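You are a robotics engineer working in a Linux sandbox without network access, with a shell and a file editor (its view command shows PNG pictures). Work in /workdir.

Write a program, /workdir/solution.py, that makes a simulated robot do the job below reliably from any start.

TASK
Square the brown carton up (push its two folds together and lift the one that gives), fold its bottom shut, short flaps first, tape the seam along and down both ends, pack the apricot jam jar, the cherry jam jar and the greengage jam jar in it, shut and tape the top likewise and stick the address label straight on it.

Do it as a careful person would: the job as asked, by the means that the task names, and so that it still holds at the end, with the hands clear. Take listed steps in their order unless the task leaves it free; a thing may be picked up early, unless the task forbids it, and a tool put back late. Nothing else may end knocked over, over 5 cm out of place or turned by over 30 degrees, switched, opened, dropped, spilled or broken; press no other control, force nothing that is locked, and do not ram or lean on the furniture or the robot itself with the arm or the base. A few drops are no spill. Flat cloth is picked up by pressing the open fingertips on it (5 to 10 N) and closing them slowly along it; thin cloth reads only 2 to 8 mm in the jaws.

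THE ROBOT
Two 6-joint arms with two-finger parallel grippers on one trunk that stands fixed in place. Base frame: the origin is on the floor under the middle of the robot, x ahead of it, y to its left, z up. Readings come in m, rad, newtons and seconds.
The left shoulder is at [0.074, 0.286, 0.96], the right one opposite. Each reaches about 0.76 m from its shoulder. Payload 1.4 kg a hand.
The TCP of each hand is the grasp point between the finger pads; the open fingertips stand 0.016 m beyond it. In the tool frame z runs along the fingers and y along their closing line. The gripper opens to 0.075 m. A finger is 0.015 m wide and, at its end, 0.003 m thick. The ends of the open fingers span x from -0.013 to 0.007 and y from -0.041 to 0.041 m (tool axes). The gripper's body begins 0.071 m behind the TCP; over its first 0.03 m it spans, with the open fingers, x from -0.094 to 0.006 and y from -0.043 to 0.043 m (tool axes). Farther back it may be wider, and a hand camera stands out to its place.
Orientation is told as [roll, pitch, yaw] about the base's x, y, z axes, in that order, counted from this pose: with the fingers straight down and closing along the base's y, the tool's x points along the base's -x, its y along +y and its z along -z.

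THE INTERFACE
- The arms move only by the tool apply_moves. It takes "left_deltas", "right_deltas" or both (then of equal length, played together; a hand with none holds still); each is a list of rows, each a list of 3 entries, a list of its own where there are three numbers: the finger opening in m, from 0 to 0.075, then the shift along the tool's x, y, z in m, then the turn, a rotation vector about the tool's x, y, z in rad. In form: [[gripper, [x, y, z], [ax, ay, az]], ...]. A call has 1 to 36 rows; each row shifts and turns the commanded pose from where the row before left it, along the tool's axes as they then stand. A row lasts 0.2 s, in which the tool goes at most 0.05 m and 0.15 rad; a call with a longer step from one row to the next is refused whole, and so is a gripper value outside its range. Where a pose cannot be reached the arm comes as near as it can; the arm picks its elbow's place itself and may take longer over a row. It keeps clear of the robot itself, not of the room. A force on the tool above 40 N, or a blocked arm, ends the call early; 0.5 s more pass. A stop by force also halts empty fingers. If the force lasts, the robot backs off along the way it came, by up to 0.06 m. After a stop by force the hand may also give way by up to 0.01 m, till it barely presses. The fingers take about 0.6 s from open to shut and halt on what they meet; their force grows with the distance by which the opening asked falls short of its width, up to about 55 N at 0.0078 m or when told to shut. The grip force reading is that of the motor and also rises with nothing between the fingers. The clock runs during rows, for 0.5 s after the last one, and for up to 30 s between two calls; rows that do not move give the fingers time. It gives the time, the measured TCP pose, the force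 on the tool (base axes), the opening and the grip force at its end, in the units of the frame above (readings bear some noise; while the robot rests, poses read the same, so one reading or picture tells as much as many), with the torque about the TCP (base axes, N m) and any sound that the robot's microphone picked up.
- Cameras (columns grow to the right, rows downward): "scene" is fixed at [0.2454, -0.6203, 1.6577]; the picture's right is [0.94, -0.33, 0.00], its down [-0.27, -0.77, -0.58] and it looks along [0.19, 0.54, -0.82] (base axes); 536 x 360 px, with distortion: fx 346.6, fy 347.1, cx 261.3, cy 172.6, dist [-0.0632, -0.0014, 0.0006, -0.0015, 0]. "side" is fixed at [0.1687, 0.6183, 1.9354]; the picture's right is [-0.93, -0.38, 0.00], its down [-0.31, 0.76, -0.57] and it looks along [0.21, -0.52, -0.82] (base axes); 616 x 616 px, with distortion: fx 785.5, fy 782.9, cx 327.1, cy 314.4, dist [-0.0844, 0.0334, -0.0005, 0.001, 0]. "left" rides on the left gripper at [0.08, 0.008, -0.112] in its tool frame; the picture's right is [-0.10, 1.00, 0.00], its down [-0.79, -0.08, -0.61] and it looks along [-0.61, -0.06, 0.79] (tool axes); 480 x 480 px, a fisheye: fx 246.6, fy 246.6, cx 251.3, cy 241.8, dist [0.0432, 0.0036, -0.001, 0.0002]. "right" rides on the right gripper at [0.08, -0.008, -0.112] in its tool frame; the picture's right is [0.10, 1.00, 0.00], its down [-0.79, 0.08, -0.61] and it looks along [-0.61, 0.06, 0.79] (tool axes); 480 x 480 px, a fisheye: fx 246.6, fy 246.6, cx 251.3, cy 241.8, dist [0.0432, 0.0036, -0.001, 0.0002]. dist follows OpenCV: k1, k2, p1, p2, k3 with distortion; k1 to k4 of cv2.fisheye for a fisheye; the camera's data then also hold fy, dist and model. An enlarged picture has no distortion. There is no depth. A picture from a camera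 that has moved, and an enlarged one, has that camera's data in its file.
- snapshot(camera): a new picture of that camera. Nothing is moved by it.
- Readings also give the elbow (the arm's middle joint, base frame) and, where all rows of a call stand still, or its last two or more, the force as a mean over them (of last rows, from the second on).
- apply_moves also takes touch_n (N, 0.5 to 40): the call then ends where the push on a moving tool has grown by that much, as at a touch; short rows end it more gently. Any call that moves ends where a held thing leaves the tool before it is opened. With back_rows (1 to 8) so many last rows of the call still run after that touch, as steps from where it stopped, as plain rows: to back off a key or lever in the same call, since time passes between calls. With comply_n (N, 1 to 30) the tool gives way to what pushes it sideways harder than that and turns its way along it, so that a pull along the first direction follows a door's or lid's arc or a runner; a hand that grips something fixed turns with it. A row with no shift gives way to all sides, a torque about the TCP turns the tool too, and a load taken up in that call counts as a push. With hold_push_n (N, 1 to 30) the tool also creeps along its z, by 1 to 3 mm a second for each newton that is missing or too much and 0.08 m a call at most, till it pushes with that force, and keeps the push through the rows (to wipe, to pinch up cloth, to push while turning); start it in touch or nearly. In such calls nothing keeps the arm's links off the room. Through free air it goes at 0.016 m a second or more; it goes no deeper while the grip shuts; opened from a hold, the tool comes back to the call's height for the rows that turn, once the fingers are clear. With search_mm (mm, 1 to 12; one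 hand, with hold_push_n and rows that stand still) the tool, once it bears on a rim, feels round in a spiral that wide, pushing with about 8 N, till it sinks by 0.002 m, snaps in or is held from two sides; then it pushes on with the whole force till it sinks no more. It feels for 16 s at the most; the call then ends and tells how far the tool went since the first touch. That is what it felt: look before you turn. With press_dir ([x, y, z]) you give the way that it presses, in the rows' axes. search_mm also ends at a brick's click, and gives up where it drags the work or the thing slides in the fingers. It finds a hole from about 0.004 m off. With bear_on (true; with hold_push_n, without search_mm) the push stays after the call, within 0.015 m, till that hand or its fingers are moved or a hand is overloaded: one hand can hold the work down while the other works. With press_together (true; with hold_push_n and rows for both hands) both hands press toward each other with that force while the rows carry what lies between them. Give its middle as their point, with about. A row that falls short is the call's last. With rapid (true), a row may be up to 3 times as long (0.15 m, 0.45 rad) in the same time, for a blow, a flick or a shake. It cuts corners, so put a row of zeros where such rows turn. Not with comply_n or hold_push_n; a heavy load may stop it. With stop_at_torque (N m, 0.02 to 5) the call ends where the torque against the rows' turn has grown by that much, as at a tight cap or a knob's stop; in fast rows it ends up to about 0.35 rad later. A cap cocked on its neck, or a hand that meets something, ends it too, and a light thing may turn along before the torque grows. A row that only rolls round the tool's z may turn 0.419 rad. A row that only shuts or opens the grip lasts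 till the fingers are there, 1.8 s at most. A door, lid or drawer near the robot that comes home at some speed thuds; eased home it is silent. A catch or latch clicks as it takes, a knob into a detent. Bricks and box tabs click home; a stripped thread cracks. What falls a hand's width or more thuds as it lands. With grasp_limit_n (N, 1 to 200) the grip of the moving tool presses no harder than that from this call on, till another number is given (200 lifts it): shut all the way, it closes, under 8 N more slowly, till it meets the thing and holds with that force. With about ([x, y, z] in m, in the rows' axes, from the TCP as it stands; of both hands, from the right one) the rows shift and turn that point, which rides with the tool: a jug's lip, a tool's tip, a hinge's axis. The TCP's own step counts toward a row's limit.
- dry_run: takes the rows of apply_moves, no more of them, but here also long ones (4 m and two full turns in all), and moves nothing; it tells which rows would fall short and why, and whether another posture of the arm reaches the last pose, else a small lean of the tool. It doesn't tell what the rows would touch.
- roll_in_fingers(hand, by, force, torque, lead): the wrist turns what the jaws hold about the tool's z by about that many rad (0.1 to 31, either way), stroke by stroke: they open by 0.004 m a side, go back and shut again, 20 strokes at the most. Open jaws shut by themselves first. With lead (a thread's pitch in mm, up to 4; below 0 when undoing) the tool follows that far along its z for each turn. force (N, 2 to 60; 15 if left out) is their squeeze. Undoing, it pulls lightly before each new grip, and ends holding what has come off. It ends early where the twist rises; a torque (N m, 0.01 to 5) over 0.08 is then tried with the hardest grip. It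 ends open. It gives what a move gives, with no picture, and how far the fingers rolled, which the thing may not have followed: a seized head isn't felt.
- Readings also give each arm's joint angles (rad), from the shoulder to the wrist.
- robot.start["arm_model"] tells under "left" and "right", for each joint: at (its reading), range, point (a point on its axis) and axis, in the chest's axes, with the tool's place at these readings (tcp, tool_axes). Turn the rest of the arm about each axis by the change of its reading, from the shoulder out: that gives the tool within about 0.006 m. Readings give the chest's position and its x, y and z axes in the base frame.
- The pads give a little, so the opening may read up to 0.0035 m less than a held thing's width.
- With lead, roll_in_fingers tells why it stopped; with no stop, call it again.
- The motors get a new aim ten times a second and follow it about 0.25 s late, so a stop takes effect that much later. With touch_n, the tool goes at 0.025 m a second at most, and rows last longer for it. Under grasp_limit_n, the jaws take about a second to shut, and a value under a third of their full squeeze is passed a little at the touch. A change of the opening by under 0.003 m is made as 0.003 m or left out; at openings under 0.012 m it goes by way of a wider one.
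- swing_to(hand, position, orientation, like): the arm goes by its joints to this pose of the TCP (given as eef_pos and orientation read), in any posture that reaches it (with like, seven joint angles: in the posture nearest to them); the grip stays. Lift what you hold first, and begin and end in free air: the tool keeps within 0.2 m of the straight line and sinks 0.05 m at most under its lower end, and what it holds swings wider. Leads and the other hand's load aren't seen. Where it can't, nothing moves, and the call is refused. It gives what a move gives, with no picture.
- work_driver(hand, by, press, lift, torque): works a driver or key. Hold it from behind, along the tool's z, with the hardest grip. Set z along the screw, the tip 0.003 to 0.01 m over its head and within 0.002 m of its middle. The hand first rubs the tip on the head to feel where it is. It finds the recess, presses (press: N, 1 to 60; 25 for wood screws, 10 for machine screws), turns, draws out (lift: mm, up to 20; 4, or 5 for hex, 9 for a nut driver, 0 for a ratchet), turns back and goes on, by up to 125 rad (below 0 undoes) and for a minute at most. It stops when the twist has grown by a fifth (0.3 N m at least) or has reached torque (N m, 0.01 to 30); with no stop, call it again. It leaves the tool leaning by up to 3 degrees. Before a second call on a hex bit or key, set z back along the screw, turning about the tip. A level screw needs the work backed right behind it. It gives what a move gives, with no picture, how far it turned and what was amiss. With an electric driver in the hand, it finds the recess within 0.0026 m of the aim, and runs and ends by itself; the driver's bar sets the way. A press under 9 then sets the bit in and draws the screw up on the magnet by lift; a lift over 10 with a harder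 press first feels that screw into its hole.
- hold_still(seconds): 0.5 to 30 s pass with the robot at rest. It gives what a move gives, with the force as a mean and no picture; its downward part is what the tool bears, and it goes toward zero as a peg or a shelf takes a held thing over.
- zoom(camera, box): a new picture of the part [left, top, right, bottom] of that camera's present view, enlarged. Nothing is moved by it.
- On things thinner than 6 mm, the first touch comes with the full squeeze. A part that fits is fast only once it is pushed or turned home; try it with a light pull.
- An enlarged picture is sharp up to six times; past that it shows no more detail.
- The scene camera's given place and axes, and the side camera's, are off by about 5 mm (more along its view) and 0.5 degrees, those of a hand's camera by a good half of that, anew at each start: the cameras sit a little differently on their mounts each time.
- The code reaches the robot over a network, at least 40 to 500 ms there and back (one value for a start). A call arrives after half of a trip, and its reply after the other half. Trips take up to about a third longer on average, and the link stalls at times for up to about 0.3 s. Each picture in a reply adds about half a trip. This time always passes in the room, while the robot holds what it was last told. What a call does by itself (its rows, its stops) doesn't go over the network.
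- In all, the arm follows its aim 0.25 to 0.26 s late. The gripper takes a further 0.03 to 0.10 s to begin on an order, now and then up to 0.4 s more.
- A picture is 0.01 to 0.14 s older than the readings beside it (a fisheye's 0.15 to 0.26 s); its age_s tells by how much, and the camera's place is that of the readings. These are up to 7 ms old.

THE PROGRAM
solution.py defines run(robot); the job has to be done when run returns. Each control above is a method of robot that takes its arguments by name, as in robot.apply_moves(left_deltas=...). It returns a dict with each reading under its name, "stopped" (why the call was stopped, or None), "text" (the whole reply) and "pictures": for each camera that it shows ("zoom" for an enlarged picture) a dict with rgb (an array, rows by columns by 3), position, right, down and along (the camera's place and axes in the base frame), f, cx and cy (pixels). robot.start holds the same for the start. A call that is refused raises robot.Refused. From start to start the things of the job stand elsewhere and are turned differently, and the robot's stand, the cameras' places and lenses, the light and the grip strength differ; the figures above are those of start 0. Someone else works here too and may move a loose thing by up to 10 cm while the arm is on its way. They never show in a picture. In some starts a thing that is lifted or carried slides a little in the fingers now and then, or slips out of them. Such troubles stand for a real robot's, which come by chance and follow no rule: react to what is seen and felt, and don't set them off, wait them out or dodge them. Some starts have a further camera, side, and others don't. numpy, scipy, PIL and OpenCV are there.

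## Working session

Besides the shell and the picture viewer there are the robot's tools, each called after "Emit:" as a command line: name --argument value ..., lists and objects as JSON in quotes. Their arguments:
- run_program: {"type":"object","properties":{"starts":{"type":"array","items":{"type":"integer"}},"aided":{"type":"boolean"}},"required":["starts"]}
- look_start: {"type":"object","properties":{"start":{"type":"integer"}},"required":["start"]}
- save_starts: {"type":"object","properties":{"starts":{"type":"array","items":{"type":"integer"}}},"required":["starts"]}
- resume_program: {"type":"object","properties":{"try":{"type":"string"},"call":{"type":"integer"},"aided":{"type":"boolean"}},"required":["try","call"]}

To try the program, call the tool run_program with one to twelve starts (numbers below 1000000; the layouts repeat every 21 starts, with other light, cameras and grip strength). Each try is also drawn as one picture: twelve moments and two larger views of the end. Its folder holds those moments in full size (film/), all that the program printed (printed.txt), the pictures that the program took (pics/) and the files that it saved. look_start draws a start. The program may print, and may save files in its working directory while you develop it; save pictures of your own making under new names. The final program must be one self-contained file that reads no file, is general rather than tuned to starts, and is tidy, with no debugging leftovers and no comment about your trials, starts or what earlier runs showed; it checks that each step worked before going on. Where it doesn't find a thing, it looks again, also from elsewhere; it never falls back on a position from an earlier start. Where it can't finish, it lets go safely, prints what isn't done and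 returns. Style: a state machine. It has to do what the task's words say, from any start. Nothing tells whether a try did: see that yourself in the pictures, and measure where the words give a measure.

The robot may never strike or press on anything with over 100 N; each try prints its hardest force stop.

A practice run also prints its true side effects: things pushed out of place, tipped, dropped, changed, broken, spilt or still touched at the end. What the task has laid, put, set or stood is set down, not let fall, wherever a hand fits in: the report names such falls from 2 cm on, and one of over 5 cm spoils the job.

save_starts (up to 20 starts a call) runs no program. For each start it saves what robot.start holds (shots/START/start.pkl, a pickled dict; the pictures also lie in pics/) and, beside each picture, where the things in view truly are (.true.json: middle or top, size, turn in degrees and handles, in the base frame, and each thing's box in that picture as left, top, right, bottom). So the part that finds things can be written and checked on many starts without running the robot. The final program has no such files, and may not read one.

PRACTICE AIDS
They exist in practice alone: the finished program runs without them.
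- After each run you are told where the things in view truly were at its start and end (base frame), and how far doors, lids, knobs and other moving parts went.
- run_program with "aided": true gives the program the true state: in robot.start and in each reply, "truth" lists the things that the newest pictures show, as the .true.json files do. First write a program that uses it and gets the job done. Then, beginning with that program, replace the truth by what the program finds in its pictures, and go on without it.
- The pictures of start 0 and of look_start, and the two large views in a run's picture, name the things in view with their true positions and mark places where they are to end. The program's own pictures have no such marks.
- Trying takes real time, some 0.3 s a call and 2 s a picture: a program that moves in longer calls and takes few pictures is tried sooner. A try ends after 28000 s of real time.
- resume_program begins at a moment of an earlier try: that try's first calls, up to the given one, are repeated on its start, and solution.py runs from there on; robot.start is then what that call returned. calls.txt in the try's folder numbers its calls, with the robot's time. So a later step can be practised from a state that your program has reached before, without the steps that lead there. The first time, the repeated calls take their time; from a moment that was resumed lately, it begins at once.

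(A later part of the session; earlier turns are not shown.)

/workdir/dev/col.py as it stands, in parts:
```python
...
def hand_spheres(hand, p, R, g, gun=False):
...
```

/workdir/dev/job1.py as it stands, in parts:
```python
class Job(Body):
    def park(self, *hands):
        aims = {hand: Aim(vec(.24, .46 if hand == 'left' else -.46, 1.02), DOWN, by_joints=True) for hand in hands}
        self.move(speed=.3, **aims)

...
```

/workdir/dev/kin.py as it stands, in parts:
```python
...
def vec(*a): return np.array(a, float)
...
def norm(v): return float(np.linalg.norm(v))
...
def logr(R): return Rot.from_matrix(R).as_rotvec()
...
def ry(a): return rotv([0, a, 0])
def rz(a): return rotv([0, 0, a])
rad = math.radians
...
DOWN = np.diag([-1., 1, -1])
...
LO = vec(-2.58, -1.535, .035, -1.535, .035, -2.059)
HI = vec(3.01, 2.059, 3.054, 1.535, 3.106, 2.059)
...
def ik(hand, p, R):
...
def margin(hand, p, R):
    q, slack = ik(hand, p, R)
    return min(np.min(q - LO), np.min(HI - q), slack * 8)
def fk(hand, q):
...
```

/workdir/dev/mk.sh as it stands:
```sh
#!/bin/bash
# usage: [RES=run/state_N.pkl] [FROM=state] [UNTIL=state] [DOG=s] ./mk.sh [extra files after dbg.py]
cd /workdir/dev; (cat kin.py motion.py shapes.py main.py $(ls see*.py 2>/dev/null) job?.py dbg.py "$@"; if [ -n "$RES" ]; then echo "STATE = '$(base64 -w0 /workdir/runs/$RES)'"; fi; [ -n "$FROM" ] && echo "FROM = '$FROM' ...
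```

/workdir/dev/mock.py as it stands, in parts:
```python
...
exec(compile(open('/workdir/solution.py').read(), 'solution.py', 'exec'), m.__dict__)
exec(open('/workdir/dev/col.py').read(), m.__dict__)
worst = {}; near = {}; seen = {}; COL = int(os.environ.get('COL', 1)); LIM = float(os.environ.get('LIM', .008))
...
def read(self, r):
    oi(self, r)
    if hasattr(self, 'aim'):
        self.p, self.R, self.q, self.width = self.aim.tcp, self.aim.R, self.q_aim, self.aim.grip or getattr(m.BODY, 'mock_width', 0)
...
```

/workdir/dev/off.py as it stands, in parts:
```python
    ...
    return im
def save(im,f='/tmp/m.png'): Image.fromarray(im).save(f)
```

```bash
cd /workdir/dev; cat > e1.py <<'EOF'
def run(robot):
    b = Job(robot); b.park('left', 'right')
    g = np.random.default_rng(1); out = []; t0 = time.time()
    for k in range(6000):
        if len(out) >= 450 or time.time() - t0 > 170: break
        h = 'right'
        p = vec(g.uniform(.15, .36), g.uniform(-.55, .15), g.uniform(.75, .97))
        R = rz(rad(g.uniform(-60, 110))) @ ry(-g.uniform(.1, 1.55)) @ rz(g.uniform(-2.2, 2.2)) @ DOWN
        if margin(h, p, R) < .04: continue
        a = b.arms[h]; q1 = ik(h, p, R)[0]; q0 = ik(h, *a.sent)[0]; qm = q1.copy(); qm[1] -= .5; qm[2] -= .4
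        qm = np.clip(qm, LO + .1, HI - .1)
        qs = [q0 + (qm - q0) * t for t in np.linspace(0, 1, 7)[1:]] + [qm + (q1 - qm) * t for t in np.linspace(0, 1, 9)[1:]]
        rows = []; p0, R0 = a.sent
        for q in qs:
            p1, R1, _ = fk(h, q); rows.append([.05, (R0.T @ (p1 - p0)).tolist(), logr(R0.T @ R1).tolist()]); p0, R0 = p1, R1
        try: out.append((qs, robot.dry_run(right_deltas=rows)['text']))
        except robot.Refused as e: pass
    pickle.dump(out, open('body.pkl', 'wb')); print(len(out), sum('body' in o[1] for o in out))
    for o in [o for o in out if 'every' not in o[1]][:4]: print(o[1][:300])
EOF
DOG=250 ./mk.sh e1.py; timeout 100 python3 mock.py | tail -3
```

```text
ok
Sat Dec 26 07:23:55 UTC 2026
450 0
wall 1 s
sim time 3
```

Emit:
run_program --starts '[0]' --aided true

```text
start 0: the program ran to its end; ended at 68 s after 381 calls; force stops 0; side effects: none; picture: runs/062_start0/film.png
truly, at the start (base frame, m): brown carton middle [0.526, 0.044, 0.742], turned -85.0 degrees; apricot jam jar middle [0.411, -0.336, 0.782], turned -78.0 degrees; brown carton inside top [0.484, 0.04, 0.819], turned -85.0 degrees; cherry jam jar middle [0.433, -0.443, 0.782], turned -78.0 degrees; greengage jam jar middle [0.505, -0.372, 0.782], turned -78.0 degrees; address label middle [0.41, 0.26, 0.815], turned -100.0 degrees; brown carton left bottom flap middle [0.441, 0.066, 0.749], turned to 0.0 degrees (shut 90.0, open 0.0); brown carton front bottom flap middle [0.44, 0.036, 0.742], turned to 0.0 degrees (shut 90.0, open 0.0); label feeder middle [0.436, 0.255, 0.777], turned -100.0 degrees; jam board middle [0.461, -0.381, 0.746], turned -78.0 degrees; brown carton back bottom flap middle [0.454, -0.113,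 0.751], turned to 0.0 degrees (shut 90.0, open 0.0); brown carton left wall middle [0.523, 0.074, 0.749], turned to 2.0 degrees (shut 90.0, open 0.0); brown carton right bottom flap middle [0.46, -0.143, 0.744], turned to -0.0 degrees (shut 90.0, open 0.0); brown carton back wall middle [0.54, -0.106, 0.751], turned to 178.0 degrees (shut 90.0, open 0.0); brown carton left top flap middle [0.605, 0.081, 0.749], turned to 0.0 degrees (shut 90.0, open 0.0); brown carton front top flap middle [0.612, 0.052, 0.742], turned to 0.0 degrees (shut 90.0, open 0.0)
truly, at the end (base frame, m): brown carton middle [0.526, 0.044, 0.742], turned -85.0 degrees; apricot jam jar middle [0.411, -0.336, 0.782], turned -78.0 degrees; brown carton inside top [0.484, 0.04, 0.819], turned -85.0 degrees; cherry jam jar middle [0.433, -0.443, 0.782], turned -78.0 degrees; greengage jam jar middle [0.505, -0.372, 0.782], turned -78.0 degrees; address label middle [0.41, 0.26, 0.815], turned -100.0 degrees; jam board middle [0.461, -0.381, 0.746], turned -78.0 degrees; label feeder middle [0.436, 0.255, 0.777], turned -100.0 degrees
truly, parts that move: brown carton left bottom flap turns from 90 (shut) to 0 (open) degrees: 0 at the start, 0 to 0 on the way, 0 at the end; brown carton front bottom flap turns from 90 (shut) to 0 (open) degrees: 0 at the start, 0 to 0 on the way, 0 at the end; brown carton back bottom flap turns from 90 (shut) to 0 (open) degrees: 0 at the start, 0 to 0 on the way, 0 at the end; brown carton left wall turns from 90 (shut) to 0 (open) degrees: 2 at the start, 2 to 2 on the way, 2 at the end; brown carton right bottom flap turns from 90 (shut) to 0 (open) degrees: -0 at the start, -0 to -0 on the way, -0 at the end; brown carton back wall turns from 90 (shut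) to 0 (open) degrees: 178 at the start, 178 to 178 on the way, 178 at the end; brown carton left top flap turns from 90 (shut) to 0 (open) degrees: 0 at the start, 0 to 0 on the way, 0 at the end; brown carton front top flap turns from 90 (shut) to 0 (open) degrees: 0 at the start, 0 to 0 on the way, 0 at the end
380 115
right hand would fall short: row 11, 12, 13, 14 (row 11: the arm would meet the robot's body; short by 0.014 m and 0.052 rad; no clear posture reaches the last pose from here)
right hand would fall short: row 13, 14 (row 13: the arm would meet the robot's body; short by 0.02 m and 0.052 rad; no clear posture reaches the last pose from here)
right hand would fall short: row 10, 11, 12, 13, 14 (row 10: the arm would meet the robot's body; short by 0.006 m and 0.017 rad; no clear posture reaches the last pose from here)
right hand would fall short: row 12, 13, 14 (row 12: the arm would meet the robot's body; short by 0.036 m and 0.087 rad; no clear posture reaches the last pose from here)
wall 176 s
```

```bash
cd /workdir/dev; cat > /tmp/b.py <<'EOF'
import re,pickle,sys; sys.path.insert(0,'/workdir/dev')
from kin import *
import matplotlib; matplotlib.use('Agg')
D=pickle.load(open('/workdir/runs/062_start0/body.pkl','rb'))
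ok=[];bad=[]
for qs,t in D:
    m=re.search(r'\(row (\d+): (.*?); short by ([\d.]+) m',t)
    if not m: ok+=qs[5:]
    elif 'body' in m[2]:
        i=int(m[1])-1; ok+=qs[5:i]
        if i>0:
            step=norm(fk('right',qs[i])[0]-fk('right',qs[i-1])[0]); f=max(0,1-float(m[3])/step)
            bad.append(qs[i-1]+(qs[i]-qs[i-1])*f)
    else: print(t[:120])
def pts(q):
    p,R,(sh,el,j4,w)=fk('right',q)
    return np.array([p+R@vec(0,0,.016),p+R@vec(-.09,0,-.085),p+R@vec(0,0,-.085),p+R@vec(-.044,0,-.12),p+R@vec(.08,0,-.112),w,j4])
O=np.array([pts(q) for q in ok]);B=np.array([pts(q) for q in bad]); pickle.dump((O,B),open('/tmp/OB.pkl','wb'))
import matplotlib.pyplot as plt
f,ax=plt.subplots(2,4,figsize=(20,10))
for j,(i,n) in enumerate([(0,'tip'),(4,'cam'),(5,'wrist'),(6,'j4')]):
    ax[0,j].scatter(O[:,i,1],O[:,i,0],c=O[:,i,2],s=4,vmin=.78,vmax=1.05);ax[0,j].scatter(B[:,i,1],B[:,i,0],c='r',s=14,marker='x');ax[0,j].set_title(n);ax[0,j].grid()
    ax[1,j].scatter(O[:,i,0],O[:,i,2],c='b',s=2);ax[1,j].scatter(B[:,i,0],B[:,i,2],c='r',s=14,marker='x');ax[1,j].grid()
plt.tight_layout();plt.savefig('/tmp/m.png',dpi=80)
EOF
python3 /tmp/b.py
```

```text
Traceback (most recent call last):
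  File "/tmp/b.py", line 3, in <module>
    import matplotlib; matplotlib.use('Agg')
    ^^^^^^^^^^^^^^^^^
ModuleNotFoundError: No module named 'matplotlib'
```

View /tmp/m.png

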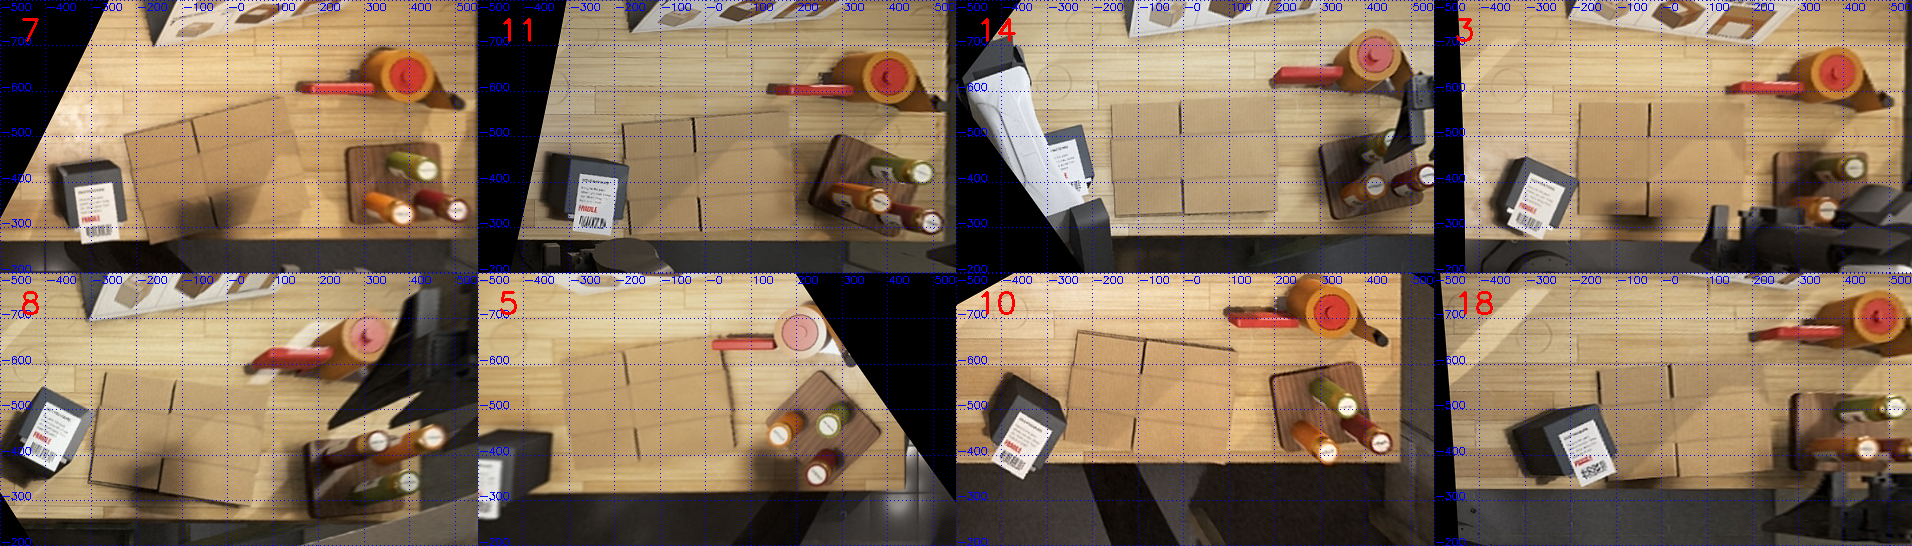

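```bash
cd /workdir/dev; sed -i '/matplotlib/d; /^f,ax/,$d' /tmp/b.py; cat >> /tmp/b.py <<'EOF'
np.set_printoptions(precision=3,suppress=True,linewidth=200)
names=['tip','flare','body','motor','cam','wrist','j4']
from scipy.optimize import minimize
def clear(A,x):
    r=x[:7]; 
    q=np.abs(A-vec(0,0,x[9]-.5))-vec(x[7],x[8],.5)
    d1=np.linalg.norm(np.maximum(q,0),axis=-1)+np.minimum(q.max(-1),0)
    q=np.stack([np.hypot(A[...,0]-.06,A[...,1]+.3)-x[10],A[...,2]-x[11]],-1)
    d2=np.linalg.norm(np.maximum(q,0),axis=-1)+np.minimum(q.max(-1),0)
    return np.stack([d1,d2],-1)-r[None,:,None]
def loss(x):
    o=clear(O,x).min((1,2)); b=clear(B,x).min((1,2))
    return np.log1p((np.minimum(o,0)/.006)**2).sum()+np.log1p((b/.006)**2).sum()+((x[:7]-[.01,.02,.02,.035,.025,.04,.04])**2).sum()*3000
from scipy.optimize import differential_evolution
r=differential_evolution(loss,[(0,.06)]*7+[(.03,.22),(.1,.6),(.75,1.05),(0,.15),(.8,1.2)],maxiter=150,popsize=8,seed=0,tol=1e-4)
x=r.x; print(x,r.fun)
o=clear(O,x).min((1,2)); c=clear(B,x); b=c.min((1,2)); print('ok viol',(o<-.005).sum(),len(o),'bad resid',np.percentile(b,[5,25,50,75,95]))
for i in np.argsort(-b)[:14]: print('%.3f'%b[i],names[c[i].min(1).argmin()],B[i][[0,4,5,6]].ravel())
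import collections; print(collections.Counter((names[k//2],k%2) for k in c.reshape(len(c),-1).argmin(1)))
EOF
timeout 280 python3 /tmp/b.py
```

```text
[0.022 0.021 0.038 0.02  0.008 0.022 0.038 0.172 0.443 0.863 0.067 1.013] 166.9456574199586
ok viol 10 3091 bad resid [-0.011 -0.001  0.002  0.012  0.029]
0.158 tip [ 0.166  0.121  1.043  0.093 -0.006  1.078  0.019  0.08   1.153  0.024  0.037  1.213]
0.149 cam [ 0.194 -0.023  1.142  0.103 -0.144  1.138  0.02  -0.059  1.205  0.029 -0.112  1.256]
0.100 tip [ 0.15  -0.009  0.984  0.148 -0.     1.135  0.026 -0.055  1.118  0.027 -0.063  1.191]
0.039 tip [ 0.16   0.082  0.923  0.117 -0.063  0.932  0.019 -0.01   1.008  0.028 -0.072  1.047]
0.033 flare [ 0.21  -0.032  0.932  0.151  0.013  1.064  0.035 -0.006  0.997  0.032  0.027  1.063]
0.029 body [ 0.232 -0.204  0.806  0.268 -0.334  0.874  0.216 -0.27   0.981  0.208 -0.271  1.055]
0.029 flare [ 0.149 -0.53   0.821  0.142 -0.572  0.966  0.019 -0.517  0.957  0.016 -0.529  1.03 ]
0.028 body [ 0.232 -0.011  0.855  0.134 -0.111  0.912  0.122 -0.015  1.007  0.115 -0.048  1.073]
0.028 flare [ 0.268 -0.484  0.856  0.235 -0.538  0.994  0.108 -0.524  0.948  0.111 -0.537  1.021]
0.027 tip [ 0.192 -0.488  0.822  0.101 -0.521  0.938  0.189 -0.442  1.005  0.178 -0.429  1.077]
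0.027 tip [ 0.197  0.05   0.905  0.208 -0.097  0.937  0.073 -0.084  0.949  0.069 -0.155  0.969]
0.023 cam [ 0.265 -0.306  0.952  0.134 -0.364  0.998  0.205 -0.48   0.994  0.24  -0.523  1.043]
0.022 tip [ 0.216 -0.174  0.863  0.165 -0.278  0.96   0.109 -0.168  1.018  0.099 -0.197  1.085]
0.020 body [0.222 0.116 0.812 0.183 0.001 0.902 0.216 0.091 0.998 0.207 0.067 1.067]
Counter({('tip', np.int64(0)): 31, ('cam', np.int64(0)): 31, ('body', np.int64(0)): 20, ('cam', np.int64(1)): 10, ('flare', np.int64(0)): 9, ('body', np.int64(1)): 4, ('wrist', np.int64(0)): 4, ('j4', np.int64(1)): 2, ('j4', np.int64(0)): 2, ('flare', np.int64(1)): 1, ('wrist', np.int64(1)): 1})
```

```bash
cd /workdir/dev; sed -i '/^def pts/,$d' /tmp/b.py; cat >> /tmp/b.py <<'EOF'
np.set_printoptions(precision=3,suppress=True,linewidth=200)
exec(open('/workdir/dev/col.py').read())
def sph(q):
    p,R,_=fk('right',q); n,P,r=hand_spheres('right',p,R,.05); k=[i for i,a in enumerate(n) if a not in('upper','fore') and (a!='finger' or i%8 in(0,1,6,7) and i//8 in (0,4,8))]
    return [n[i] for i in k],P[k],r[k]
ok=[q for q in ok if min(fk('right',q)[2][3][0],fk('right',q)[0][0])<.3][::2]
N,_,RR=sph(ok[0]); O=np.array([sph(q)[1] for q in ok]); B=np.array([sph(q)[1] for q in bad]); print(O.shape,B.shape)
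G={'finger':0,'body':1,'motor':2,'stick':3,'camera':3,'wrist':4}; gi=np.array([G[n] for n in N])
def sd(q): return np.linalg.norm(np.maximum(q,0),axis=-1)+np.minimum(q.max(-1),0)
def clear(A,x):
    d1=sd(np.stack([A[...,0]-x[5],np.abs(A[...,1])-x[6],A[...,2]-x[7]],-1))
    d2=sd(np.stack([np.hypot(A[...,0]-.06,A[...,1]+.3)-x[8],A[...,2]-x[9]],-1))
    d3=sd(np.stack([A[...,0]-x[10],np.abs(A[...,1])-x[11]],-1))
    return np.stack([d1,d2,d3],-1)-(RR+x[gi])[None,:,None]
def loss(x):
    o=clear(O,x).min((1,2)); b=clear(B,x).min((1,2))
    return 2*np.log1p((np.minimum(o,0)/.005)**2).sum()+np.log1p((b/.005)**2).sum()+((x[:5]-x[:5].mean())**2).sum()*10000
from scipy.optimize import minimize
best=None
for x0 in ([.01]*5+[.17,.44,.87,.06,1.0,-.02,.08],[.02]*5+[.16,.42,.85,.05,.98,-.04,.06],[.0]*5+[.19,.45,.89,.07,1.0,0,.1]):
    x0=np.array(x0); r=minimize(loss,x0,method='Nelder-Mead',options=dict(maxfev=1200,initial_simplex=np.vstack([x0,x0+np.eye(12)*.015])))
    print(r.x,r.fun)
    if best is None or r.fun<best.fun: best=r
x=best.x
o=clear(O,x).min((1,2)); c=clear(B,x); b=c.min((1,2)); print('ok viol',(o<-.005).sum(),len(o),'bad resid',np.percentile(b,[5,25,50,75,95]))
for i in np.argsort(-b)[:10]: k=c[i].min(1).argmin(); print('%.3f'%b[i],N[k],B[i][k],'cam',B[i][N.index('camera')],'w',B[i][-1])
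import collections; print(collections.Counter((N[k//3],int(k%3)) for k in c.reshape(len(c),-1).argmin(1)))
EOF
timeout 280 python3 /tmp/b.py
```

```text
(1314, 35, 3) (115, 35, 3)
[ 0.014  0.006  0.002  0.004 -0.     0.162  0.434  0.852  0.057  0.99  -0.015  0.122] 92.03510897878682
[ 0.014  0.006  0.001  0.004 -0.     0.162  0.434  0.852  0.057  0.99  -0.015  0.085] 92.03524132054618
[ 0.011  0.002 -0.002  0.001 -0.003  0.165  0.437  0.854  0.06   0.993 -0.012  0.162] 92.29909742173905
ok viol 2 1314 bad resid [-0.007 -0.002  0.001  0.006  0.013]
0.023 camera [ 0.134 -0.364  0.998] cam [ 0.134 -0.364  0.998] w [ 0.205 -0.48   0.994]
0.020 camera [ 0.103 -0.201  0.889] cam [ 0.103 -0.201  0.889] w [ 0.071 -0.176  1.018]
0.019 camera [ 0.113 -0.223  0.935] cam [ 0.113 -0.223  0.935] w [ 0.131 -0.184  1.064]
0.015 camera [ 0.15  -0.294  0.983] cam [ 0.15  -0.294  0.983] w [ 0.251 -0.374  1.027]
0.014 camera [0.166 0.096 0.884] cam [0.166 0.096 0.884] w [0.246 0.009 0.951]
0.014 camera [ 0.194 -0.123  0.838] cam [ 0.194 -0.123  0.838] w [ 0.221 -0.209  0.939]
0.013 camera [ 0.087 -0.217  0.999] cam [ 0.087 -0.217  0.999] w [ 0.074 -0.249  1.13 ]
0.012 camera [ 0.068 -0.245  1.02 ] cam [ 0.068 -0.245  1.02 ] w [ 0.06  -0.172  1.134]
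0.012 camera [ 0.144 -0.277  0.949] cam [ 0.144 -0.277  0.949] w [ 0.272 -0.314  0.971]
0.011 camera [ 0.089 -0.218  0.976] cam [ 0.089 -0.218  0.976] w [ 0.098 -0.281  1.096]
Counter({('finger', 0): 53, ('camera', 0): 30, ('camera', 1): 12, ('wrist', 0): 6, ('wrist', 2): 5, ('finger', 1): 3, ('body', 0): 2, ('motor', 0): 2, ('motor', 1): 1, ('stick', 0): 1})
```

```bash
cd /workdir; ls; ls dev
```

```text
__pycache__
dev
pics
runs
shots
solution.py
start0
bot0.py
col.py
dbg.py
dog.py
e1.py
e2.py
e_door.py
e_gun.py
e_long.py
e_over.py
e_pinhook.py
e_short.py
e_stand.py
e_wedge.py
job1.py
kin.py
main.py
mk.sh
mock.py
mont.py
motion.py
off.py
reg.py
shapes.py
```

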